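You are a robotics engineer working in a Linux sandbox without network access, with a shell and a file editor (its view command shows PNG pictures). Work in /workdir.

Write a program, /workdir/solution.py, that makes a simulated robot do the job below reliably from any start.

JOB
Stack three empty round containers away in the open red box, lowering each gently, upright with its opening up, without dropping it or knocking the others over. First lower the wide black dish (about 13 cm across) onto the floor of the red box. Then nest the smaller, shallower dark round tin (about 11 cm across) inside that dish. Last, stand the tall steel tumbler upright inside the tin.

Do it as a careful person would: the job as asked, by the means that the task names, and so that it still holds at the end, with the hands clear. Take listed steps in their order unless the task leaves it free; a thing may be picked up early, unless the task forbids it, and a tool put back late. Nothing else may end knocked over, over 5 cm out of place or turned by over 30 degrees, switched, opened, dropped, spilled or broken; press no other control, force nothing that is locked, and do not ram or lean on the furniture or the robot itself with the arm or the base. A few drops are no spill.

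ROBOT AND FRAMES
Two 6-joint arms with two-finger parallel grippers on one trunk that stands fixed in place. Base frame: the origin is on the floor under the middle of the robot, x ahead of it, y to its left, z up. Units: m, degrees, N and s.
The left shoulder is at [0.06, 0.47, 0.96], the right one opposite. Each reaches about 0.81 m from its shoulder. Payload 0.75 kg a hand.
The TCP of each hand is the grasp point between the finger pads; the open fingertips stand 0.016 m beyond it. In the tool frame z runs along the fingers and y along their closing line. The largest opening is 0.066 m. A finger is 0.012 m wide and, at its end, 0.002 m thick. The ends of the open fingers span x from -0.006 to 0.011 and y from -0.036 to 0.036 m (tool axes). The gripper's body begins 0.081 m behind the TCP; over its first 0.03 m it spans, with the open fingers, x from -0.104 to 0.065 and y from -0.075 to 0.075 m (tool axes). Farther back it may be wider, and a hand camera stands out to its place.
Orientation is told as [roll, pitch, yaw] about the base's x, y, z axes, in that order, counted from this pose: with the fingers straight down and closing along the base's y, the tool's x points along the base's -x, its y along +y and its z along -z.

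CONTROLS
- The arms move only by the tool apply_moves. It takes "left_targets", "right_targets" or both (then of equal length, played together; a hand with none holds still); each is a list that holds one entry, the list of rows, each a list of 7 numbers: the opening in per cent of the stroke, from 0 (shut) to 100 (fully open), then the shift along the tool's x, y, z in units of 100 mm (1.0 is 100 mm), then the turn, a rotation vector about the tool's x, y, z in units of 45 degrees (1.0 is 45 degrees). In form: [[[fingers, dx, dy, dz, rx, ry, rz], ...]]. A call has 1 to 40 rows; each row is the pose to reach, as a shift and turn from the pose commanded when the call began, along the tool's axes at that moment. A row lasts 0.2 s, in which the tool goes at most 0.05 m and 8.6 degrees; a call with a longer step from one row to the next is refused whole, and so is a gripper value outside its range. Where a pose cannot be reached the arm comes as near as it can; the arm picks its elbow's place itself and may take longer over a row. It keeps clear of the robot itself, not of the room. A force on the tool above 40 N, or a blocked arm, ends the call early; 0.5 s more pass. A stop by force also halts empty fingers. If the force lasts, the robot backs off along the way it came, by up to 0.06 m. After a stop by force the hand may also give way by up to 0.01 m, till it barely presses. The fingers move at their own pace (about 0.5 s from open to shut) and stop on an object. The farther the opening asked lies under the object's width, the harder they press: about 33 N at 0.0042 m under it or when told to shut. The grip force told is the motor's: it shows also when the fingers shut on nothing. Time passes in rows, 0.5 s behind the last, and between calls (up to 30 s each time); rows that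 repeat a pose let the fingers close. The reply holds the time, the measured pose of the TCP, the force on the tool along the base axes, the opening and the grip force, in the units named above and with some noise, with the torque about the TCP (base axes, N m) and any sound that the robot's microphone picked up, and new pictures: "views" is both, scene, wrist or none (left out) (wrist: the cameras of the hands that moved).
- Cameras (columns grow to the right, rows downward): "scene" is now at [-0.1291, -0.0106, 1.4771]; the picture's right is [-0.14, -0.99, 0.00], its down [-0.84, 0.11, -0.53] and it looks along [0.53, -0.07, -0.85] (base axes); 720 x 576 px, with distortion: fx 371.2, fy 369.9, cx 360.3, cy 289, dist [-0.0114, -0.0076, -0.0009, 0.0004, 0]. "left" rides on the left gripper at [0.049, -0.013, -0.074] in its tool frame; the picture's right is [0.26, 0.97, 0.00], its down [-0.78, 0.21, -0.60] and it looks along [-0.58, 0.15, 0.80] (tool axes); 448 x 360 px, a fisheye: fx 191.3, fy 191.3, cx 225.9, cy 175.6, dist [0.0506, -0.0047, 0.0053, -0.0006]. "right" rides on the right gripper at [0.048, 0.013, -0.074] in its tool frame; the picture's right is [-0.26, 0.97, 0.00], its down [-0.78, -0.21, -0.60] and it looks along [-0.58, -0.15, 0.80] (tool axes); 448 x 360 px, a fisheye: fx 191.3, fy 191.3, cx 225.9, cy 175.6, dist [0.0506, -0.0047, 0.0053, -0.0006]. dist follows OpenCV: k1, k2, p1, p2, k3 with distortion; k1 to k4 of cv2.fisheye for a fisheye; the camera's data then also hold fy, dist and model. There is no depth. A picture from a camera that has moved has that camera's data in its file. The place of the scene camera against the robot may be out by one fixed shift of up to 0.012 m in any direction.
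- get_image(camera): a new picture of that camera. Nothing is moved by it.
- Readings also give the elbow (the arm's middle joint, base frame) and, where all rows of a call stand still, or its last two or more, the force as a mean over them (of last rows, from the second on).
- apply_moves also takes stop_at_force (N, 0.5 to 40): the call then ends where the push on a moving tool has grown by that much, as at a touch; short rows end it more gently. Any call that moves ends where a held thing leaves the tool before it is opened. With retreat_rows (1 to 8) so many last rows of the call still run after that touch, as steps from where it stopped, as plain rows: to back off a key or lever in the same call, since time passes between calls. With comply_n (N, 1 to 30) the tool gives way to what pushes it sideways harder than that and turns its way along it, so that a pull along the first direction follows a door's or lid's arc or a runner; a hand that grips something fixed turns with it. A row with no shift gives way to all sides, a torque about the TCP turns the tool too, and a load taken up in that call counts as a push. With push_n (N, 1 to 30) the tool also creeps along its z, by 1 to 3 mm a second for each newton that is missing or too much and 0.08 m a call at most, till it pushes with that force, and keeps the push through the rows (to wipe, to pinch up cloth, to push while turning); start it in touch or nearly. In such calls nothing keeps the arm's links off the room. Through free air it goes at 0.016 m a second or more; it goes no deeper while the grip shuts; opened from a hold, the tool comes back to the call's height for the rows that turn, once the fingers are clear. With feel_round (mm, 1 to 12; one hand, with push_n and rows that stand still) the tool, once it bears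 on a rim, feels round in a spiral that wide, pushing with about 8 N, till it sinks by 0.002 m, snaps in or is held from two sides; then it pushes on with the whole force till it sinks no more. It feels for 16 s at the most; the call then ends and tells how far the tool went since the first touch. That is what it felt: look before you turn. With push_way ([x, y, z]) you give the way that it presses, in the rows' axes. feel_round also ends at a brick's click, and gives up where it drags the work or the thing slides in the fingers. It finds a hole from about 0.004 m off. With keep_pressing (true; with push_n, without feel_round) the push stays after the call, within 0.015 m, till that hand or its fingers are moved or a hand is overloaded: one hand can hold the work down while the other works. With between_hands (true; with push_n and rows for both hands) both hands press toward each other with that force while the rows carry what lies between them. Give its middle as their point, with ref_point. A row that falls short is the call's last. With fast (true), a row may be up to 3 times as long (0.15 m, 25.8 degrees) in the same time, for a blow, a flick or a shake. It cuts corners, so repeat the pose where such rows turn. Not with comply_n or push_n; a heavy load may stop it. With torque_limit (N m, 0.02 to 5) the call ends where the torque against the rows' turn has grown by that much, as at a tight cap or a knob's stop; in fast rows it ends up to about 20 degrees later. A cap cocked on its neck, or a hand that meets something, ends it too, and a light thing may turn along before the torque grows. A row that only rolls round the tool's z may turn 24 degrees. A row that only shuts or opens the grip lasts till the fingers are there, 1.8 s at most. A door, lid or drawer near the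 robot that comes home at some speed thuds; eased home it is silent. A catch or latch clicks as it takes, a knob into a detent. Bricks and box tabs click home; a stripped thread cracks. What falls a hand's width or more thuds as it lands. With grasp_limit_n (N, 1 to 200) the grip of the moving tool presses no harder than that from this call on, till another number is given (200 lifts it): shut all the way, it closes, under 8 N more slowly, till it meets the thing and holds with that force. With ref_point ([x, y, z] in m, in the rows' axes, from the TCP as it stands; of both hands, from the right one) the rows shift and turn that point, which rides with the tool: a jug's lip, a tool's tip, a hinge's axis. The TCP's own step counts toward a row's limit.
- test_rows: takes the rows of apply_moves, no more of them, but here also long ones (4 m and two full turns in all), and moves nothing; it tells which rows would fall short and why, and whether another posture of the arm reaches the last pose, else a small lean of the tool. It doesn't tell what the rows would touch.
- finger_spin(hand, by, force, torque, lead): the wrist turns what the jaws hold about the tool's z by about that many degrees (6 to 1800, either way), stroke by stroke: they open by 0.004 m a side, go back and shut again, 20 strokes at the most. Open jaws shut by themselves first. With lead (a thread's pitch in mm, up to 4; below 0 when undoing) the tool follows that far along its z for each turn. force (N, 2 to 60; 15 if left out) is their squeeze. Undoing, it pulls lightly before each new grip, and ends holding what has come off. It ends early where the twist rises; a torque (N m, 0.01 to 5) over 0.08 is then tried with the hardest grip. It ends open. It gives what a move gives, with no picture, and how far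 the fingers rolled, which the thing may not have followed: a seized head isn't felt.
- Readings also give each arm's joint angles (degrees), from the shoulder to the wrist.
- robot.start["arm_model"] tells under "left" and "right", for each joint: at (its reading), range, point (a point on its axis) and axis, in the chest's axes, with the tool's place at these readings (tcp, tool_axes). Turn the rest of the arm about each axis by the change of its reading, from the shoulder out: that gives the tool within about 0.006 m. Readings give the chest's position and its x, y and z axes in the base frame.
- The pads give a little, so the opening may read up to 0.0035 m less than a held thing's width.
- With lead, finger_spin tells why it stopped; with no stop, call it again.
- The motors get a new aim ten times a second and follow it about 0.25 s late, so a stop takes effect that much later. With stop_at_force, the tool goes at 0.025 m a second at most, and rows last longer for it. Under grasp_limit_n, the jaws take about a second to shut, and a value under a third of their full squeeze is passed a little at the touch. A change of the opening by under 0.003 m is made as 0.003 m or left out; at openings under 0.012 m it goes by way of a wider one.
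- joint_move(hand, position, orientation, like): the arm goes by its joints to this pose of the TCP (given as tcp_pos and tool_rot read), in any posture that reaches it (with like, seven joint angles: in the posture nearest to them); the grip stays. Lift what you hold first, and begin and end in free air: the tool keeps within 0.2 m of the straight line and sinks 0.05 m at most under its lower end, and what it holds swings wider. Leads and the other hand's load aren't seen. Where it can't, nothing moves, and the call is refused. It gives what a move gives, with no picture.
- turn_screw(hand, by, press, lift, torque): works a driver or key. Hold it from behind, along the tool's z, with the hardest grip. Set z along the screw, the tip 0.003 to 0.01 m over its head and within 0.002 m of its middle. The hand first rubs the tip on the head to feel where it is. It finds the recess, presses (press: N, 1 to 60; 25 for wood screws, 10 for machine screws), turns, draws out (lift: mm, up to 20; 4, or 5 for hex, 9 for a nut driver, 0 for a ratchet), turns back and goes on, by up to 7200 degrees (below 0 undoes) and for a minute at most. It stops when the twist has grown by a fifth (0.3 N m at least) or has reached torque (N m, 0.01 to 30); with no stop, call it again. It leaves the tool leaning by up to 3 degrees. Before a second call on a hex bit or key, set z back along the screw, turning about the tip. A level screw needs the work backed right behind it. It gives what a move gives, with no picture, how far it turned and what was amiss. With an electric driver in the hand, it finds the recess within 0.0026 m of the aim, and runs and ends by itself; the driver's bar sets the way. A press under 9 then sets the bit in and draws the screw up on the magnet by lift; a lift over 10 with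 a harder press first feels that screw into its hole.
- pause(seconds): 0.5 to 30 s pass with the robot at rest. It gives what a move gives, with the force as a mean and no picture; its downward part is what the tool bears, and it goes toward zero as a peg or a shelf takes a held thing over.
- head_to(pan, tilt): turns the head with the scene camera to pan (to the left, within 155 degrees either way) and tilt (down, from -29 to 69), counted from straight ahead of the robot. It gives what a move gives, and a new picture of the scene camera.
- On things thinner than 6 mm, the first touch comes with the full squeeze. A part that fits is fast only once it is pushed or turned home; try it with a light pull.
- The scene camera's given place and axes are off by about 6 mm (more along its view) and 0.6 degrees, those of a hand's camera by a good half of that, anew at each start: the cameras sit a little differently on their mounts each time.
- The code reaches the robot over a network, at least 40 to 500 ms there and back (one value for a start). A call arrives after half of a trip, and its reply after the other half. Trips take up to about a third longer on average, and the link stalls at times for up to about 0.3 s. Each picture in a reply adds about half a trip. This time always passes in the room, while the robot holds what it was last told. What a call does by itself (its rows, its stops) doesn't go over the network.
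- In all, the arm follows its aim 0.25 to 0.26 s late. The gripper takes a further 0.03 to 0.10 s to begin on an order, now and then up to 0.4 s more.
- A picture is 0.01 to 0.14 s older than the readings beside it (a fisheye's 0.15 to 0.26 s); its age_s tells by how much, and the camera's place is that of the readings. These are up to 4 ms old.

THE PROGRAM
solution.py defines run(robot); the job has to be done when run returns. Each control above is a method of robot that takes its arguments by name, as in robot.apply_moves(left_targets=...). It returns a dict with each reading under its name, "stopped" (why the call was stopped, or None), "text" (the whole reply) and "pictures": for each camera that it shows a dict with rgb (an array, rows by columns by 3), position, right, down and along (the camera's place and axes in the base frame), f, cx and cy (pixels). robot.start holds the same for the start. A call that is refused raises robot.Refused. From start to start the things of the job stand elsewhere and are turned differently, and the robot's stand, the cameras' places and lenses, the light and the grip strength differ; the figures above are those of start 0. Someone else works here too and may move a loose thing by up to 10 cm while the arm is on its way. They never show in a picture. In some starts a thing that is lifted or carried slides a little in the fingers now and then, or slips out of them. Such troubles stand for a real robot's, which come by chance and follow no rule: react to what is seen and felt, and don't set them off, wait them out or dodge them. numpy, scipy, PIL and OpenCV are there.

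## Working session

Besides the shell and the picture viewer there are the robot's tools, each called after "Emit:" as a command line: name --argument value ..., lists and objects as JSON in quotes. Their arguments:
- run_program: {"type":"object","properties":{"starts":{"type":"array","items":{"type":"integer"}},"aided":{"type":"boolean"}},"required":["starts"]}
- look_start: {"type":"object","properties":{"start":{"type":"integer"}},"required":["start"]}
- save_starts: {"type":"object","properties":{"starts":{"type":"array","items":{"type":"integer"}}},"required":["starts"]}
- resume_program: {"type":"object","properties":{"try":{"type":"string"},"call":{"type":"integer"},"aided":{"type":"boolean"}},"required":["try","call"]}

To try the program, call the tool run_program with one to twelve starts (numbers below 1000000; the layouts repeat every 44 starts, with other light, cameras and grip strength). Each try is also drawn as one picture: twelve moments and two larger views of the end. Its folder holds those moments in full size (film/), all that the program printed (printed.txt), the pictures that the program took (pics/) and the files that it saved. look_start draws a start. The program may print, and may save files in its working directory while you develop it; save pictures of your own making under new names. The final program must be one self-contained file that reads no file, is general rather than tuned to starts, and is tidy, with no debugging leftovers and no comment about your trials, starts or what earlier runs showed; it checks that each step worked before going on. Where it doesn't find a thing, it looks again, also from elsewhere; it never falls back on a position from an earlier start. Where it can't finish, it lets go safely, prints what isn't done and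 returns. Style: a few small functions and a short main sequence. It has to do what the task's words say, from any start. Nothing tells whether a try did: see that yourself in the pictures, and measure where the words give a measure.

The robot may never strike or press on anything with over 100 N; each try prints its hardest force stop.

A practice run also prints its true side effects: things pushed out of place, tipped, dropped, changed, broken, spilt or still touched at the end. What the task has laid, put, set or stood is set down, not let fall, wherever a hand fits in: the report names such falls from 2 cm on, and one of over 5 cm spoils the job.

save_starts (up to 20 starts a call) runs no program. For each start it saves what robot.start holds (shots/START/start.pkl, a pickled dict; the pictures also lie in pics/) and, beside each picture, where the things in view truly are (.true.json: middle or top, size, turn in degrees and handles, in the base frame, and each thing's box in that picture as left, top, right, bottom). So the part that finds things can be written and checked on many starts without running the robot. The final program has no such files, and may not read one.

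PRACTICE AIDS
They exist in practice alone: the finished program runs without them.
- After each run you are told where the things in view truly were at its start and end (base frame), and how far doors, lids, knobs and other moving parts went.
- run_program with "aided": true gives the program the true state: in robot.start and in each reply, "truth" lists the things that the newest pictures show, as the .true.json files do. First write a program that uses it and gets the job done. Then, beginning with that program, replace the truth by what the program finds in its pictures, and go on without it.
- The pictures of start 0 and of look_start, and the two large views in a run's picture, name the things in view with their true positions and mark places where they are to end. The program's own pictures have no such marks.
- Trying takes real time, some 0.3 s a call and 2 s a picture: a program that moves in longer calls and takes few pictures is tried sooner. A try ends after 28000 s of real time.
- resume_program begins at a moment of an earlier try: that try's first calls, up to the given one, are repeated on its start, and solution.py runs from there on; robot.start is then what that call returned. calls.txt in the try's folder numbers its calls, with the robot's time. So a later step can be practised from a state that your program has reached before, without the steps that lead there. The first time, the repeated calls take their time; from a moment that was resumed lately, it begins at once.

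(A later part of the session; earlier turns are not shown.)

```bash
cd /workdir/dev; cat p1_geo.py p2_vis.py
```

```text
"""Stack a dish, a tin and a tumbler in a red box."""
import collections

import cv2
import numpy as np
from scipy.spatial.transform import Rotation

TABLE = 0.75
UP = np.array([0.0, 0.0, 1.0])


# ---------------------------------------------------------------- frames and shapes

def frame(position=(0, 0, 0), rotation=np.eye(3)):
    """A pose as a 4 x 4 matrix, or a stack of them."""
    position = np.asarray(position, float)
    pose = np.zeros(np.broadcast_shapes(position.shape[:-1], rotation.shape[:-2]) + (4, 4))
    pose[..., :3, :3], pose[..., :3, 3], pose[..., 3, 3] = rotation, position, 1
    return pose


def turn(axes, degrees):
    return Rotation.from_euler(axes, degrees, degrees=True).as_matrix()


def carry(pose, points):
    """Points given in a frame (or in each of a stack of frames), in the parent frame."""
    return points @ np.swapaxes(pose[..., :3, :3], -1, -2) + pose[..., None, :3, 3]


def raised(pose, height):
    return frame(height * UP) @ pose


def rotation_between(a, b):
    """The turn from pose a to pose b about the parent's axes, as a vector in degrees."""
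    return Rotation.from_matrix(b[..., :3, :3] @ a[:3, :3].T).as_rotvec(degrees=True)


def gap_between(a, b):
    """The distance and the angle between two poses."""
    return np.linalg.norm(b[:3, 3] - a[:3, 3]), np.linalg.norm(rotation_between(a, b))


def ring(radius, height, count=64):
    angle = np.linspace(0, 2 * np.pi, count + 1)
    return np.column_stack([radius * np.cos(angle), radius * np.sin(angle), height + 0 * angle])


def polyline(corners, spacing):
    """Short segments (n x 2 x 3) along the line through the corners."""
    pieces = []
    for a, b in zip(np.array(corners[:-1]), np.array(corners[1:])):
        points = np.linspace(a, b, max(2, int(np.linalg.norm(b - a) / spacing) + 1))
        pieces.append(np.stack([points[:-1], points[1:]], 1))
    return np.concatenate(pieces)


class Cup:
    """A round open container, pinched by its wall at one of the depths; its origin is the middle of its foot."""

    def __init__(self, name, rim, foot, height, floor, flare, depths, release):
        self.name, self.rim, self.foot, self.height, self.floor = name, rim, foot, height, floor
        self.flare, self.depths, self.release = flare, depths, release

    def hull(self, margin=0.0):
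        return np.vstack([ring(self.rim + margin, self.height + margin, 24), ring(self.foot + margin, -margin, 24)])

    def outside(self, p):
        """How far points lie outside the wall, and how high the wall is there."""
        radius = self.foot + (self.rim - self.foot) * np.minimum(p[..., 2] / self.height, 1)
        return np.hypot(p[..., 0], p[..., 1]) - radius + 0.0003, self.height

    def edges(self, eye):
        """The rim, the floor's edge and, where the eye sees the outer wall, its flanks and its foot."""
        lines = [polyline(ring(*circle), 1) for circle in ((self.rim, self.height), self.floor)]
        reach = (self.foot + (self.rim - self.foot) * eye[2] / self.height) / np.hypot(*eye[:2])
        if reach < 0.95:
            angle = np.arctan2(eye[1], eye[0]) + np.arccos(reach) * np.linspace(-1, 1, int(20 * np.arccos(reach)))
            way = np.column_stack([np.cos(angle), np.sin(angle), 0 * angle])
            top = self.rim * way + self.height * UP
            lines.append(polyline([top[0], *(self.foot * way), top[-1]], 0.005))
        return np.concatenate(lines)


class Bin:
    """The red box; its origin is the middle of its foot and its x points to the low front wall."""
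    name, height, front, gap = 'red box', 0.125, 0.067, 0.063
    top, foot, floor = (0.116, 0.074), (0.112, 0.070), 0.004

    def outside(self, p):
        share = np.minimum(p[..., 2] / self.height, 1)
        u, v = (abs(p[..., i]) - self.foot[i] - (self.top[i] - self.foot[i]) * share + 0.001 for i in (0, 1))
        return np.maximum(u, v), np.where((p[..., 0] > 0.1) & (abs(p[..., 1]) < self.gap), self.front, self.height)

    def inside(self, p):
        """How far points that come down into the box stay from its walls."""
        x, y, z = np.moveaxis(p, -1, 0)
        within = np.minimum(np.minimum(0.071 - abs(y), 0.111 - x), x + 0.101)
        over_front = np.minimum(np.minimum(self.gap - abs(y), z - self.front), x + 0.101)
        return np.maximum(np.maximum(within, over_front), z - self.height)

    def faces(self):
        (a, b), (c, d), h, g = self.top, self.foot, self.height, self.gap
        front, back = [(a, b + 0.001, h), (c, d, 0)], [(-a, b - 0.001, h), (-c, d, 0)]
        halves = [(a, g, self.front), (a, g, h), *front], back, [back[1], front[1]]
        side = np.array([*front, *back[::-1]])
        faces = [side, side * (1, -1, 1), *[np.vstack([half, np.array(half[::-1]) * (1, -1, 1)]) for half in halves]]
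        return [polyline([*corners, corners[0]], 0.007) for corners in faces]

    def edges(self, eye):
        segments = np.concatenate(self.faces())
        return segments[np.unique(segments.mean(1).round(5), axis=0, return_index=True)[1]]


class Board:
    """The board that is fixed upright on the bench's left; its origin is the foot of its near right corner."""
    name, thickness, width, height = 'board', 0.058, 0.37, 0.267

    def outside(self, p):
        x, y = p[..., 0], p[..., 1]
        return np.max([-x, x - self.thickness, -y, y - self.width], 0), self.height

    def edges(self, eye):
        a, b, h = self.thickness, self.width, self.height
        return polyline([(0, b, 0), (0, 0, 0), (a, 0, 0), (a, 0, h), (0, 0, h), (0, b, h), (a, b, h), (a, 0, h)], 0.007)


class Fingers:
    """The outline of the open fingertips in the tool's frame."""
    height = 0.0

    def outside(self, p):
        return np.ones(p.shape[:-1]), 0

    def edges(self, eye):
        return mirrored(polyline([(0.0153, 0.0495, -0.018), (0.0085, 0.0334, 0.0172),
                                  (-0.0012, 0.033, 0.0156), (-0.0175, 0.0375, -0.03)], 0.002))


def mirrored(points):
    return np.concatenate([points, points * [1, -1, 1]])


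BOX, BOARD = Bin(), Board()
DISH = Cup('dish', rim=0.0655, foot=0.058, height=0.046, floor=(0.0577, 0.0035), flare=11, depths=(0.022, 0.015), release=20)
TIN = Cup('tin', rim=0.0527, foot=0.0530, height=0.032, floor=(0.0526, 0.0012), flare=1, depths=(0.014,), release=14)
TUMBLER = Cup('tumbler', rim=0.0368, foot=0.028, height=0.114, floor=(0.0234, 0.003), flare=4, depths=(0.025,), release=30)
STACK = DISH, TIN, TUMBLER


# ---------------------------------------------------------------- seeing

Fit = collections.namedtuple('Fit', 'pose score count covariance')


def nudged(pose, pivot, change):
    """A pose shifted by change[:3] and turned about the pivot by change[3:] (degrees)."""
    return frame(pivot + change[:3], Rotation.from_rotvec(change[3:], degrees=True).as_matrix()) @ frame(-pivot) @ pose


def top_of(shape, pose):
    return pose[:3, 3] + shape.height * pose[:3, 2]


def hides(shape, pose, points, eye):
    """Which points a thing hides from the eye."""
    points, eye = carry(np.linalg.inv(pose), points), carry(np.linalg.inv(pose), eye[None])[0]
    way = eye - points
    start, end = np.clip(np.add.outer([-0.002, shape.height + 0.002], -points[:, 2]) / np.maximum(way[:, 2], 1e-3), 0, 1)
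    ray = points[:, None] + way[:, None] * np.linspace(start, end, 41)[1:].T[..., None]
    outside, top = shape.outside(ray)
    solid = (ray[..., 2] < top - 0.001) & (ray[..., 2] > 0)
    through_wall = ((outside[:, 1:] * outside[:, :-1] < 0) & solid[:, 1:] & solid[:, :-1]).any(1)
    return through_wall | (points[:, 2] < -0.002) & (outside[:, 0] < 0)


class View:
    """A picture with its camera model and its maps of edge directions."""

    def __init__(self, picture):
        self.picture = picture
        self.look_from(camera_of(picture))
        rgb = np.log(picture['rgb'].astype(np.float32) + 10)
        self.redness = np.clip((rgb[..., 0] - rgb[..., 1:].max(2) - 0.2) / 0.8, 0, 1)
        self.grey_edges, self.red_edges = edge_map(rgb.mean(2), 0.01), edge_map(self.redness, 0.05)
        self.clear = np.ones_like(self.redness)
        if picture['model'] == 'fisheye':
            v, u = np.indices(self.clear.shape)
            self.clear[np.hypot(u - picture['cx'], v - picture['cy']) > 1.17 * picture['f']] = 0

    def look_from(self, camera):
        self.eye, self.axes = camera[:3, 3], camera[:3, :3]
        return self

    def cover(self, points, margin):
        """Leave out the part of the picture that a convex body with these corners takes, and some pixels more."""
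        outline = cv2.convexHull(self.project(points).astype(np.int32))
        cv2.fillConvexPoly(self.clear, outline, 0)
        cv2.polylines(self.clear, [outline], True, 0, 2 * margin)

    def project(self, points):
        x, y, z = np.moveaxis((points - self.eye) @ self.axes, -1, 0)
        pic, k, r = self.picture, self.picture['dist'], np.hypot(x, y) + 1e-9
        if pic['model'] == 'fisheye':
            t = np.minimum(np.arctan2(r, z), 1.6)
            bent = t * np.polyval([k[3], k[2], k[1], k[0], 1], t * t)
        else:
            t = np.tan(np.minimum(np.arctan2(r, z), 1.1))
            bent = t * np.polyval([k[4], k[1], k[0], 1], t * t)
        return np.stack([pic['cx'] + pic['f'] * bent * x / r, pic['cy'] + pic['fy'] * bent * y / r], -1)

    def trace(self, pose, edges):
        """The pixels and the normals of a thing's edges."""
        a, b = self.project(carry(pose, edges[:, 0])), self.project(carry(pose, edges[:, 1]))
        normal = (b - a)[..., ::-1] * [1, -1]
        return (a + b) / 2, normal / (np.linalg.norm(normal, axis=-1, keepdims=True) + 1e-9)

    def on_outline(self, shape, pose, edges):
        """Which edges have the thing on one side only."""
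        filled = np.zeros_like(self.clear)
        for face in shape.faces():
            cv2.fillPoly(filled, [(16 * self.project(carry(pose, face[:, 0]))).astype(np.int32)], 1, shift=4)
        pixels, normal = self.trace(pose, edges)
        return np.ptp(sample(filled, np.array([pixels + 2 * normal, pixels - 2 * normal])), axis=0) > 0.7

    def seen_edges(self, shape, pose, others=()):
        edges = shape.edges(carry(np.linalg.inv(pose), self.eye[None])[0])
        points = carry(pose, edges.mean(1))
        seen = sample(self.clear, self.project(points)[None])[0] > 0.99
        if shape is BOX:
            seen &= self.on_outline(shape, pose, edges)
        else:
            seen &= ~hides(shape, pose, points, self.eye)
        for thing in others:
            seen &= ~hides(*thing, points, self.eye)
        return edges[seen]

    def refine(self, shape, guess, spread, others=(), pivot=None):
        """Pull a thing's pose onto the edges near it; the score is the share of its edges found."""
        field, spread = self.red_edges if shape is BOX else self.grey_edges, np.array(spread, float)
        pivot = top_of(shape, guess) if pivot is None else pivot
        x, near = np.zeros(6), shape is BOX or self.picture['model'] == 'fisheye'
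        for width in np.geomspace(4 if near else 1.6, 1.2, 8):
            poses = np.array([nudged(guess, pivot, (x + d) * spread) for d in np.vstack([np.zeros(6), np.eye(6) / 100])])
            edges = self.seen_edges(shape, poses[0], others)
            if len(edges) < 12:
                return Fit(guess, 0.0, 0, np.diag(spread ** 2))
            (pixels, *shifted), (normal, *_) = self.trace(poses, edges)
            slope = 100 * ((shifted - pixels) * normal).sum(2).T
            offsets = np.linspace(-2.5, 2.5, 21) * width
            for _ in range(3):
                across = response(field, pixels[:, None] + offsets[:, None] * normal[:, None], normal[:, None])
                pull = np.maximum(across, 0) ** 2 * np.exp(-0.5 * (offsets / width) ** 2) * width / 4
                weight = pull.sum(1) / (pull.sum(1) + 0.15) / (2 * width) ** 2
                covariance = np.linalg.inv(slope.T * weight @ slope + np.eye(6))
                step = covariance @ (slope.T @ (weight * (pull @ offsets) / (pull.sum(1) + 1e-9)) - x)
                x, pixels = x + step, pixels + (slope @ step)[:, None] * normal
        score = np.clip(across[:, 8:13].max(1) / 0.6, -1, 1).mean()
        return Fit(nudged(guess, pivot, x * spread), score, len(edges), covariance * np.outer(spread, spread))

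    def find(self, shape, poses, spread, others=(), pivot=None, tries=4):
        """The best fit of a thing, starting from the likeliest of many poses."""
        field = cv2.GaussianBlur(self.red_edges if shape is BOX else self.grey_edges, (0, 0), 2 if shape is BOX else 1.2)
        field *= self.clear[..., None]
        edges = shape.edges(carry(np.linalg.inv(poses[len(poses) // 2]), self.eye[None])[0])[::2]
        score = np.concatenate([response(field, *self.trace(poses[i:i + 2000], edges)).mean(1)
                                for i in range(0, len(poses), 2000)])
        fits = []
        for _ in range(tries):
            best = poses[score.argmax()]
            fits.append(self.refine(shape, best, spread, others, pivot))
            score[(np.linalg.norm(poses[:, :3, 3] - best[:3, 3], axis=1) < 0.01) & (poses[:, :3, 0] @ best[:3, 0] > 0.9)] = -1
        return max(fits, key=lambda fit: fit.score * fit.count ** 0.5)


def camera_of(picture):
    return frame(picture['position'], np.column_stack([picture[k] for k in ('right', 'down', 'along')]))


def edge_map(image, noise):
    """The gradient with its angle doubled, scaled so that any clean edge gives about 1."""
    image = cv2.GaussianBlur(image, (0, 0), 0.6)
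    gx, gy = cv2.Sobel(image, -1, 1, 0) / 8, cv2.Sobel(image, -1, 0, 1) / 8
    power = cv2.GaussianBlur(gx * gx + gy * gy, (0, 0), 2.5) + noise ** 2
    return np.dstack([gx * gx - gy * gy, 2 * gx * gy]) / (2.5 * power[..., None])


def sample(image, pixels):
    return cv2.remap(image, pixels.astype(np.float32), None, cv2.INTER_LINEAR)


def response(field, pixels, normal):
    """How clearly the picture shows an edge with this normal at these pixels."""
    found, nx, ny = sample(field, pixels), normal[..., 0], normal[..., 1]
    return found[..., 0] * (nx * nx - ny * ny) + found[..., 1] * 2 * nx * ny


def grid(*ranges):
    return np.stack(np.meshgrid(*ranges, indexing='ij'), -1).reshape(-1, len(ranges))


def distance_to(shape, pose, points):
    """How far points are from a thing taken as solid."""
    local = carry(np.linalg.inv(pose), points)
    return np.maximum(shape.outside(local)[0], local[..., 2] - shape.height)


FLAT = (0.005, 0.005, 0.0001, 0.01, 0.01, 4)
HALF_TURN = frame(rotation=turn('z', 180))


def search_table(view, shape, others):
    """The best fit of a thing that stands anywhere on the table, clear of the others."""
    step = 0.008 if shape is BOX else 0.004
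    spots = grid(np.arange(0.28, 0.72, step), np.arange(-0.68, 0.62, step), [TABLE])
    if shape is BOX:
        filled = cv2.morphologyEx(cv2.blur(view.redness, (5, 5)), cv2.MORPH_CLOSE, np.ones((71, 71)))
        spots = spots[sample(cv2.blur(filled, (31, 31)), view.project(spots + 0.06 * UP)[None])[0] > 0.35]
        yaws = np.tile(np.arange(0, 360, 8), len(spots))
        spots = np.repeat(spots, 45, axis=0)
    else:
        for other in others:
            spots = spots[distance_to(*other, spots) > shape.foot - 0.012]
        yaws = np.degrees(np.arctan2(spots[:, 1] - view.eye[1], spots[:, 0] - view.eye[0]))
    if len(spots) == 0:
        return Fit(None, 0.0, 0, None)
    return view.find(shape, frame(spots, turn('z', yaws[:, None])), FLAT, others, tries=8)


def search_board(view):
    return view.find(BOARD, frame(grid(np.arange(0.4, 0.72, 0.004), np.arange(0.35, 0.9, 0.004), [TABLE])), FLAT)


def table_edge(view, nearest):
    """The x of the table's front edge: the last long line before the nearest thing."""
    xs = np.arange(0.2, nearest, 0.002)
    line = polyline([(0, -0.45, TABLE), (0, 0.45, TABLE)], 0.005)
    strength = np.max([response(view.grey_edges, *view.trace(frame(np.outer(xs, [1, 0, 0]), turn('z', a)), line)).mean(1)
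                       for a in np.arange(-2, 2.1, 0.5)], 0)
    return xs[strength > 0.5][-1] if (strength > 0.5).any() else nearest
```

```bash
cd /workdir/dev; cat p3_kin.py p4_arm.py p5_bench.py
```

```text
# ---------------------------------------------------------------- the arms' geometry

UPPER, FORE, HAND, REACH = 0.3059, 0.3000, 0.1997, 0.595
STRAIGHT = 58  # degrees of the elbow's bend under which the arm counts as nearly straight
MOST_PITCH = 120  # degrees that the wrist may bend
SHOULDERS = {'left': np.array([0.06, 0.47, 0.96]), 'right': np.array([0.06, -0.47, 0.96])}
DOWN = np.diag([-1.0, 1.0, -1.0])


def wrist_of(pose):
    return pose[..., :3, 3] - HAND * pose[..., :3, 2]


def joints_of(pose, side):
    """Waist, shoulder, elbow and the wrist's three angles (degrees) for a stack of tool poses."""
    w = wrist_of(pose) - SHOULDERS[side]
    d = np.linalg.norm(w, axis=-1)
    waist, slope = np.arctan2(w[:, 1], w[:, 0]), np.arccos(w[:, 2] / d)
    upper = slope - np.arccos(np.minimum((UPPER ** 2 + d * d - FORE ** 2) / (2 * UPPER * d), 1))
    fore = slope + np.arccos(np.minimum((FORE ** 2 + d * d - UPPER ** 2) / (2 * FORE * d), 1))
    wrist = Rotation.from_euler('ZY', np.column_stack([waist, fore])).inv() * Rotation.from_matrix(pose[:, :3, :3])
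    return np.degrees(np.column_stack([waist, upper, fore - upper, wrist.as_euler('ZYZ')]))


def links_of(joints, side):
    """The frame behind each joint, and last the tool's, for one set of joint angles."""
    frames = [frame(SHOULDERS[side])]
    for axis, angle, length in zip('zyyzyzz', [*joints, 0], (0, 0, UPPER, FORE, 0, 0, HAND)):
        frames.append(frames[-1] @ frame(length * UP, turn(axis, angle)))
    return np.array(frames[1:])


def joint_torques(links, force, torque):
    """The motors' spare torques: the arm's three show, damped, in the force, the wrist's three in the torque."""
    axes = np.array([links[j, :3, column] for j, column in enumerate((2, 1, 1, 2, 1, 2))])
    levers = np.cross(axes[:3], links[3, :3, 3] - links[:3, :3, 3])
    return np.r_[levers @ force + 0.05 ** 2 * np.linalg.pinv(levers.T) @ force, axes[3:] @ torque]


def stretch_of(pose, side):
    return np.linalg.norm(wrist_of(pose) - SHOULDERS[side], axis=-1)


def within_reach(pose, pivot, side):
    """The pose, leant about the pivot as little as brings the wrist within reach."""
    axis = np.cross(wrist_of(pose) - pivot, SHOULDERS[side] - pivot)
    for angle in np.arange(0, 45, 0.25):
        leant = nudged(pose, pivot, np.r_[0, 0, 0, angle * axis / np.linalg.norm(axis)])
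        if stretch_of(leant, side) < REACH:
            break
    return leant


def path_between(start, end, side, pace):
    """Poses on the straight way, turning as the wrist can and drawn in where they would be out of reach."""
    (waist, *_, roll, pitch, spin), (end_waist, *_, end_roll, end_pitch, end_spin) = joints_of(np.array([start, end]), side)
    yaw = end_waist - waist - (end_spin - spin)
    rest = rotation_between(start, frame(rotation=turn('z', -yaw)) @ end)
    count = max(1, gap_between(start, end)[0] / pace, (np.linalg.norm(rest + yaw * UP) + np.hypot(*rest[:2])) / 5)
    share = np.linspace(0, 1, int(np.ceil(count)) + 1)[:, None]
    poses = frame(start[:3, 3] + share * (end[:3, 3] - start[:3, 3]),
                  turn('z', share * yaw) @ Rotation.from_rotvec(share * rest, degrees=True).as_matrix() @ start[:3, :3])
    wrist = wrist_of(poses) - SHOULDERS[side]
    limit = np.sqrt(max(REACH, stretch_of(start, side)) ** 2 - wrist[:, 2:] ** 2)
    poses[:, :2, 3] -= wrist[:, :2] * np.maximum(1 - limit / np.hypot(wrist[:, :1], wrist[:, 1:2]), 0)
    return poses


def staggered(joints, side):
    """A path of joint angles on which shoulder and elbow take turns where they would turn against each other
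    with the arm nearly straight: their friction would add up to a force reading that stops the arm."""
    steps = np.diff(joints, axis=0)
    opposed = np.flatnonzero((steps[:, 1] * steps[:, 2] < 0) & (np.minimum(joints[1:, 2], joints[:-1, 2]) < STRAIGHT))
    if len(opposed) == 0:
        return joints
    first, last = joints[opposed[0]], joints[opposed[-1] + 1]
    corner = (first + last) / 2
    lift = abs(first - last)[1:3] / 2
    corner[1:5] += -lift[0], -lift[1], 0, lift.sum()
    legs = []
    for a, b in ((first, corner), (corner, last)):
        distance, angle = gap_between(links_of(a, side)[-1], links_of(b, side)[-1])
        legs.append(np.linspace(a, b, int(max(distance / 0.015, angle / 5)) + 2)[1:])
    return np.vstack([joints[:opposed[0] + 1], *legs, joints[opposed[-1] + 2:]])


def finger_points(opening, count=6):
    """Points round the finger on the tool's +y side."""
    tip, root = np.array([0.004, opening / 2, 0.016]), np.array([0, opening / 2, -0.05])
    return np.concatenate([np.linspace(tip + (0.006 * x, 0.003 * y, 0), root + (0.028 * x, 0.027 * y, 0), count)
                           for x in (-1, 1) for y in (0, 1)])


def gripper_points(opening):
    """Points on the fingers, their rail, the two cameras and the wrist, in the tool's frame."""
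    lines = [[(x, 0.008, -0.081), (x, 0.075, -0.081), (x, 0.075, -0.105)] for x in (-0.021, 0.021)]
    lines += [[(-0.035, 0.022, -0.085), (-0.05, 0.022, -0.118), (-0.104, 0.022, -0.099), (-0.118, 0.022, -0.135)],
              [(0.035, 0.026, -0.083), (0.055, 0.026, -0.072), (0.066, 0.026, -0.085)]]
    lines += [[(x, 0.035, -0.15), (x, 0.035, -HAND)] for x in (-0.035, 0.035)]
    body = np.unique(np.concatenate([polyline(line, 0.014) for line in lines]).reshape(-1, 3), axis=0)
    return mirrored(np.vstack([finger_points(opening), body]))


# ---------------------------------------------------------------- moving

COMPLIANCE = np.array([0.5, 0.42, 0.22, 1.3, 0.7, 0.0])  # degrees of give per N m at each joint
FRICTION = np.array([0.35, 3.2, 2.5, 0.09, 0.4, 0.0])  # N m
IDLE = np.array([0, 1.1, 0.45, 0, 0, 0])  # the middle of the torques that friction holds
TOUCH = -5.0  # the shoulder's torque when the hand bears down with some 6 N
LEGIBLE = np.array([0, 1, 1, 0, 1, 0])  # joints whose friction stands out from the readings' noise
PINCH = np.array([0.0025, 0.0, 0.010])  # where the pads bear, in the tool's frame
TRAVEL = TABLE + BOX.height + 0.022  # whatever travels stays above this
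OPEN, PICK, SHUT = 100, 45, 0  # per cent of the stroke
STROKE = 0.066
GATE = 20  # squared deviations beyond which a sighting past a held cup is taken as wrong


class Mishap(Exception):
    """A step did not go as expected."""


class Arm:
    """One arm, with what its hand holds and how far its true pose lies from the one that it reads."""

    def __init__(self, robot, side):
        self.robot, self.side, self.grip = robot, side, OPEN
        self.cup, self.hold, self.mount_errors = None, None, []
        self.error, self.doubt = np.zeros(6), np.diag([0.012, 0.012, 0.006, 4, 3, 3]) ** 2
        self.torque, self.stops = np.zeros(6), 0
        self.note(robot.start)
        self.told_mount = np.linalg.inv(self.read) @ camera_of(robot.start['pictures'][side])
        self.camera(robot.start['pictures'][side])

    def note(self, reply):
        position, angles, force, torque, self.width = (
            reply[f'{self.side}_{name}'] for name in ('tcp_pos', 'tool_rot', 'force', 'ft_torque', 'grip_width'))
        self.read = frame(position, turn('xyz', angles) @ DOWN)
        self.joints = joints_of(self.read[None], self.side)[0]
        self.torque = np.where(LEGIBLE, joint_torques(links_of(self.joints, self.side), force, torque), self.torque)

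    def waist(self, poses):
        wrist = wrist_of(poses) - SHOULDERS[self.side]
        return Rotation.from_rotvec(np.arctan2(wrist[..., 1:2], wrist[..., :1]) * UP).as_matrix()

    def corrected(self, poses, sign):
        """True poses for those that the arm reads (sign 1), or the other way round (sign -1)."""
        twist = Rotation.from_rotvec(sign * self.waist(poses) @ self.error[3:], degrees=True).as_matrix()
        return frame(poses[..., :3, 3] + sign * self.error[:3], twist @ poses[..., :3, :3])

    @property
    def pose(self):
        return self.corrected(self.read, 1)

    def correct(self, thing, expected, fit):
        """Learn the arm's error from where its camera sees a thing whose place is known (a Kalman step)."""
        top, waist = top_of(thing, expected), self.waist(self.read)
        lever = np.cross(waist.T, top - self.pose[:3, 3]).T * np.pi / 180
        effect = -np.block([[np.eye(3), lever], [np.zeros((3, 3)), waist]])
        tilt = 1.0 if thing.height > 0.1 else 3.0
        noise = 6 * fit.covariance + np.diag([0.001, 0.001, 0.002, tilt, tilt, 0.7 if thing is BOX else 90]) ** 2
        trust = np.linalg.inv(effect @ self.doubt @ effect.T + noise)
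        surprise = np.r_[top_of(thing, fit.pose) - top, rotation_between(expected, fit.pose)]
        if not self.cup or surprise @ trust @ surprise < GATE:
            gain = self.doubt @ effect.T @ trust
            self.error, self.doubt = self.error + gain @ surprise, self.doubt - gain @ effect @ self.doubt

    def camera(self, picture):
        """A hand picture in the tool's frame with the fingers masked; open fingers tell how the camera sits."""
        self.read = camera_of(picture) @ np.linalg.inv(self.told_mount)
        mount = frame((0.0487, -0.0128 * np.sign(SHOULDERS[self.side][1]), -0.0744), self.told_mount[:3, :3])
        view = View(picture).look_from(mount)
        if self.grip == OPEN:
            shifts = frame(grid(*[np.arange(-0.008, 0.0081, 0.001)] * 3))
            self.mount_errors.append(view.find(Fingers(), shifts, [0.003] * 3 + [0.2] * 3).pose[:3, 3])
        self.mount = frame(-np.median(self.mount_errors, axis=0)) @ mount
        for sign in (1, -1):
            view.look_from(self.mount).cover(finger_points(self.width) * (1, sign, 1), margin=5)
        return view

    def follow_cup(self, view, play):
        """Note how the cup lies in the fingers: as before within some play, unless the picture clearly shows it slid."""
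        def sought(shifts, turns, tilt, tries):
            holds = np.array([nudged(self.hold, PINCH, change) for change in grid(*shifts, *turns, [0])])
            return view.find(self.cup, holds, (0.002, 0.001, 0.002, 2 * tilt, tilt, tilt), pivot=PINCH, tries=tries)

        near = np.arange(-play, play + 0.001, 0.002)
        kept = sought((near, [0], near), ([0], [0]), tilt=1 if play else 0.25, tries=1)
        slid = sought(((-0.004, 0, 0.004), [0], np.arange(-0.004, 0.013, 0.004)), (np.arange(-6, 7, 3), np.arange(-30, 31, 2)), tilt=1, tries=4)
        fit = slid if slid.score > max(kept.score + 0.25, 0.6) else kept
        self.hold = fit.pose if fit.score > 0.4 else self.hold

    def plumb(self, view):
        """Note how a tall cup leans in the fingers, which only a picture from the side shows well."""
        pose = self.pose @ self.hold
        top, leans = top_of(self.cup, pose), np.arange(-16, 17, 2)
        poses = np.array([nudged(pose, top, change) for change in grid([0], [0], [0], leans, leans, [0])])
        fit = view.find(self.cup, poses, (0.003, 0.003, 0.003, 4, 4, 1), pivot=top)
        if fit.score > 0.65:
            self.hold = np.linalg.inv(self.pose) @ frame(top - top_of(self.cup, fit.pose)) @ fit.pose

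    def look(self, play=0.0):
        """A new hand picture in the bench's frame, with the fingers and what they hold left out."""
        view = self.camera(self.robot.get_image(camera=self.side)['pictures'][self.side])
        if self.cup:
            self.follow_cup(view, play)
            view.cover(carry(self.hold, self.cup.hull()), margin=5)
        return view.look_from(self.pose @ self.mount)

    def send(self, shifts):
        """Play rows of poses, given in the tool's frame, and check the load; friction alone may stop a straight arm once."""
        turns = Rotation.from_matrix(shifts[:, :3, :3]).as_rotvec(degrees=True)
        rows = np.column_stack([np.full(len(shifts), self.grip), shifts[:, :3, 3] * 10, turns / 45])
        reply = self.robot.apply_moves(**{f'{self.side}_targets': [rows.tolist()]})
        before = self.read
        self.note(reply)
        distance, angle = gap_between(before, self.read)
        self.doubt = self.doubt + np.diag([0.004] * 3 + [1.2] * 3) ** 2 * (distance / 0.3 + angle / 120)
        if self.cup and self.width < 0.0007:
            name, self.cup = self.cup.name, None
            raise Mishap(f'the {name} slipped out of the {self.side} hand')
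        self.stops = self.stops + 1 if reply['stopped'] else 0
        if self.stops > (self.joints[2] < STRAIGHT):
            raise Mishap(f'the {self.side} arm was stopped: {reply["stopped"]}')

    def set_grip(self, grip):
        self.grip = grip
        self.send(np.array([np.eye(4)] * 4))

    def aim(self, target):
        """The reading to go for: that of the target, leant about the held cup if it is out of reach."""
        read = self.corrected(target, -1)
        return within_reach(read, (read @ self.hold if self.cup else read)[:3, 3], self.side)

    def step(self, target, pace):
        """One call toward a pose; before a joint turns back, its command crosses the friction's dead band."""
        joints = staggered(joints_of(path_between(self.read, self.aim(target), self.side, pace), self.side), self.side)[:30]
        joints[1:, 4] = np.minimum(joints[1:, 4], MOST_PITCH)
        torque = self.torque
        commands = [joints[0] - COMPLIANCE * torque]
        for before, after in zip(joints, joints[1:]):
            way = np.sign((after - before).round(6)) * (np.ptp(joints, axis=0) > 0.1)
            share = np.where(way, 0.75, 0.3)
            if min(before[2], after[2]) < STRAIGHT:
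                way[1:3] = np.sign(way[1:3].sum())
            slack = way * np.clip(way * (torque - IDLE) + share * FRICTION, 0, 2.2 * FRICTION)
            torque = torque - slack
            if abs(COMPLIANCE * slack).max() > 0.2:
                commands.append(before - COMPLIANCE * torque)
            commands.append(after - COMPLIANCE * torque)
        start, *poses = [links_of(command, self.side)[-1] for command in commands[:41]]
        self.torque = torque
        self.send(np.linalg.inv(start) @ poses)

    def go(self, target, tolerance=0.002, pace=0.025):
        for _ in range(6):
            self.step(target, pace)
            distance, angle = gap_between(self.read, self.aim(target))
            if distance < tolerance and angle < 500 * tolerance:
                return
        if distance > 0.015:
            raise Mishap(f'the {self.side} arm stays {distance:.3f} m short')

    def lower(self, target, height, fine=0.0):
        """Go down to a height over the target or to a touch, under `fine` in small plain steps; tells the height reached."""
        for _ in range(30):
            now = self.pose[2, 3] - target[2, 3]
            if now < height + 0.002 or self.torque[1] < TOUCH:
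                break
            if now > fine + 0.002:
                self.step(raised(target, max(now - 0.015, fine, height)), pace=0.004)
            else:
                self.send(np.linalg.inv(self.read) @ raised(self.read, np.array([[-0.002], [-0.004]])))
        return now

    def above(self, target):
        """The pose over a target at which the hand and its load pass over everything."""
        lift, points = 0, carry(self.hold, self.cup.hull()) if self.cup else gripper_points(STROKE)
        for _ in range(3):
            lift += TRAVEL - carry(self.corrected(self.aim(raised(target, lift)), 1), points)[:, 2].min()
        return raised(target, lift)

    def rise(self):
        if self.above(self.pose)[2, 3] > self.pose[2, 3] + 0.005:
            self.go(self.above(self.pose), tolerance=0.006, pace=0.01)

    def park(self):
        """Rise and go to the side, out of the head camera's view; a held cup stays over the table."""
        self.rise()
        place = np.array([0.40, 0.45, 1.08] if self.cup else [0.28, 0.58, 1.08]) * np.sign(SHOULDERS[self.side])
        if np.linalg.norm(self.pose[:3, 3] - place) > 0.04:
            self.go(frame(place, self.pose[:3, :3] if self.cup else DOWN), tolerance=0.02)

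    def clear_away(self):
        """Park with the fingers open; those that are shut on no cup open a little before they rise."""
        if not self.cup and self.grip == SHUT:
            self.set_grip(TIN.release)
        self.park()
        if not self.cup and self.grip != OPEN:
            self.set_grip(OPEN)


# ---------------------------------------------------------------- keeping track of the things

HEAD_POSES = (0, 48), (-20, 52), (20, 52), (0, 38)
LEAST_SCORE = {BOX: 0.6, DISH: 0.7, TIN: 0.68, TUMBLER: 0.52, BOARD: 0.55}


class Bench:
    """Where the things stand, as the head's camera sees them; cups in the box go with it."""

    def __init__(self, robot):
        self.robot, self.poses, self.fixed, self.stacked, self.view, self.edge = robot, {}, {}, [], None, np.inf
        self.alarms, self.mishaps, self.set_downs = {}, [], collections.Counter()

    def others(self, thing):
        return [(other, pose) for other, pose in {**self.poses, **self.fixed}.items() if other is not thing]

    def in_box(self, pose):
        return distance_to(BOX, self.poses[BOX], pose[:3, 3][None])[0] < 0

    def survey(self, held=None):
        """Find the box and the cups on the table, turning the head for other views while one is missing."""
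        boxed = {cup: np.linalg.inv(self.poses[BOX]) @ pose for cup, pose in self.others(BOX) if self.in_box(pose)}
        things, sightings = [BOX] + [cup for cup in STACK if cup is not held and cup not in boxed], []
        for pan, tilt in HEAD_POSES:
            view, found = View(self.robot.head_to(pan=pan, tilt=tilt)['pictures']['scene']), {}
            if not self.fixed and (fit := search_board(view)).score > LEAST_SCORE[BOARD]:
                self.fixed[BOARD] = fit.pose
            for thing in things:
                fit = search_table(view, thing, list(found.items()))
                if fit.score > LEAST_SCORE[thing]:
                    found[thing] = fit.pose
            if BOX in found:
                sightings.append((view, found))
            if len(found) == len(things):
                break
        if not sightings:
            raise Mishap('the red box is not in sight')
        self.view, found = max(sightings, key=lambda sighting: len(sighting[1]))
        if self.poses and found[BOX][:3, 0] @ self.poses[BOX][:3, 0] < 0:
            found[BOX] = self.view.refine(BOX, found[BOX] @ HALF_TURN, FLAT).pose
        self.edge = min(self.edge, table_edge(self.view, min(pose[0, 3] for pose in found.values())))
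        self.poses = {**found, **{cup: found[BOX] @ place for cup, place in boxed.items()}}

    def alarm(self, thing):
        """Raise a mishap for a thing that seems to have moved, unless that proved wrong at this place before."""
        if thing not in self.alarms or gap_between(self.alarms[thing], self.poses[thing])[0] > 0.015:
            self.alarms[thing] = self.poses[thing]
            raise Mishap(f'the {thing.name} seems to have moved')

    def look_past(self, arm):
        """A new head picture with the arm left out."""
        view = View(self.robot.get_image(camera='scene')['pictures']['scene'])
        elbow, wrist = links_of(arm.joints, arm.side)[2:4, :3, 3]
        cube = grid(*[(-0.05, 0.05)] * 3)
        view.cover(np.vstack([elbow + cube, wrist + cube]), margin=5)
        view.cover(np.vstack([wrist + cube, carry(arm.pose, gripper_points(arm.width))]), margin=7)
        return view

    def check_unmoved(self, arm):
        """Compare what the arm leaves in the head camera's view with the last survey."""
        view = self.look_past(arm)
        if arm.cup:
            view.cover(carry(arm.pose @ arm.hold, arm.cup.hull()), margin=7)
        self.view.clear = view.clear
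        for thing, pose in self.poses.items():
            if thing is BOX or not self.in_box(pose):
                before, now = (each.refine(thing, pose, FLAT, self.others(thing)) for each in (self.view, view))
                if before.count > 40 and (now.score < 0.6 * before.score or gap_between(before.pose, now.pose)[0] > 0.008):
                    self.alarm(thing)

    def fit(self, view, thing, reach, tilt):
        """A thing's fit in a hand picture, sought within this reach of its place and this many degrees of level."""
        shifts = np.arange(-reach, reach + 0.001, 0.004)
        poses = frame(grid(shifts, shifts, (-0.002 * tilt, 0, 0.002 * tilt))) @ self.poses[thing]
        return view.find(thing, poses, (0.01, 0.01, 0.002 * tilt, tilt, tilt, 4), self.others(thing))

    def sight(self, arm, things, reach):
        """Take the arm's bearings from things under its camera; an empty hand has to see them."""
        view = arm.look()
        for thing in things:
            fit = self.fit(view, thing, reach, tilt=2 if arm.cup else 4)
            if fit.score > 0.5:
                arm.correct(thing, self.poses[thing], fit)
                view.look_from(arm.pose @ arm.mount)
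            elif not arm.cup:
                raise Mishap(f'the {arm.side} hand does not see the {thing.name}')
            elif fit.count > 30:
                self.alarm(thing)
        return view

    def settle_front(self, arm):
        """Tell the box's low front from its back, which only a look from above shows well."""
        view, fits = arm.look(), []
        for _ in range(2):
            self.poses[BOX] = self.poses[BOX] @ HALF_TURN
            fits.append(self.fit(view, BOX, 0.032, tilt=4))
        if fits[0].score > fits[1].score:
            self.poses[BOX] = self.poses[BOX] @ HALF_TURN

    def seat_on_stack(self):
        """The middle of the floor on which the next cup is to stand."""
        if not self.stacked:
            return raised(self.poses[BOX], BOX.floor)
        return raised(self.poses[self.stacked[-1]], self.stacked[-1].floor[1])

    def inspect(self, view, cup):
        """Seek a cup in the box: level on its seat, which counts as stacked, or else leaning somewhere."""
        seat, room = self.seat_on_stack(), self.stacked[-1].foot - cup.foot + 0.008 if self.stacked else 0.06
        shifts = np.arange(-room, room + 0.001, 0.003)
        self.poses.pop(cup, None)
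        level = view.find(cup, seat @ frame(grid(shifts, shifts, [0])), (0.005, 0.005, 0.002, 1, 1, 4), self.others(cup))
        if level.score > LEAST_SCORE[cup] and gap_between(seat, level.pose)[0] < room + 0.004:
            self.poses[cup] = frame((top_of(cup, level.pose) - top_of(cup, seat)) * (1, 1, 0)) @ seat
            self.stacked.append(cup)
            return
        x, y, way, lean = grid(np.arange(-0.08, 0.081, 0.005), np.arange(-0.04, 0.041, 0.005), np.arange(0, 360, 20), np.arange(0, 41, 5)).T
        places = np.column_stack([x, y, BOX.floor + cup.foot * np.sin(np.radians(lean))])
        poses = self.poses[BOX] @ frame(places, turn('ZYZ', np.column_stack([way, lean, -way])))
        leaning = view.find(cup, poses, (0.005, 0.005, 0.005, 4, 4, 4), self.others(cup), tries=8)
        if leaning.score > LEAST_SCORE[cup] + 0.1:
            self.poses[cup] = leaning.pose
```

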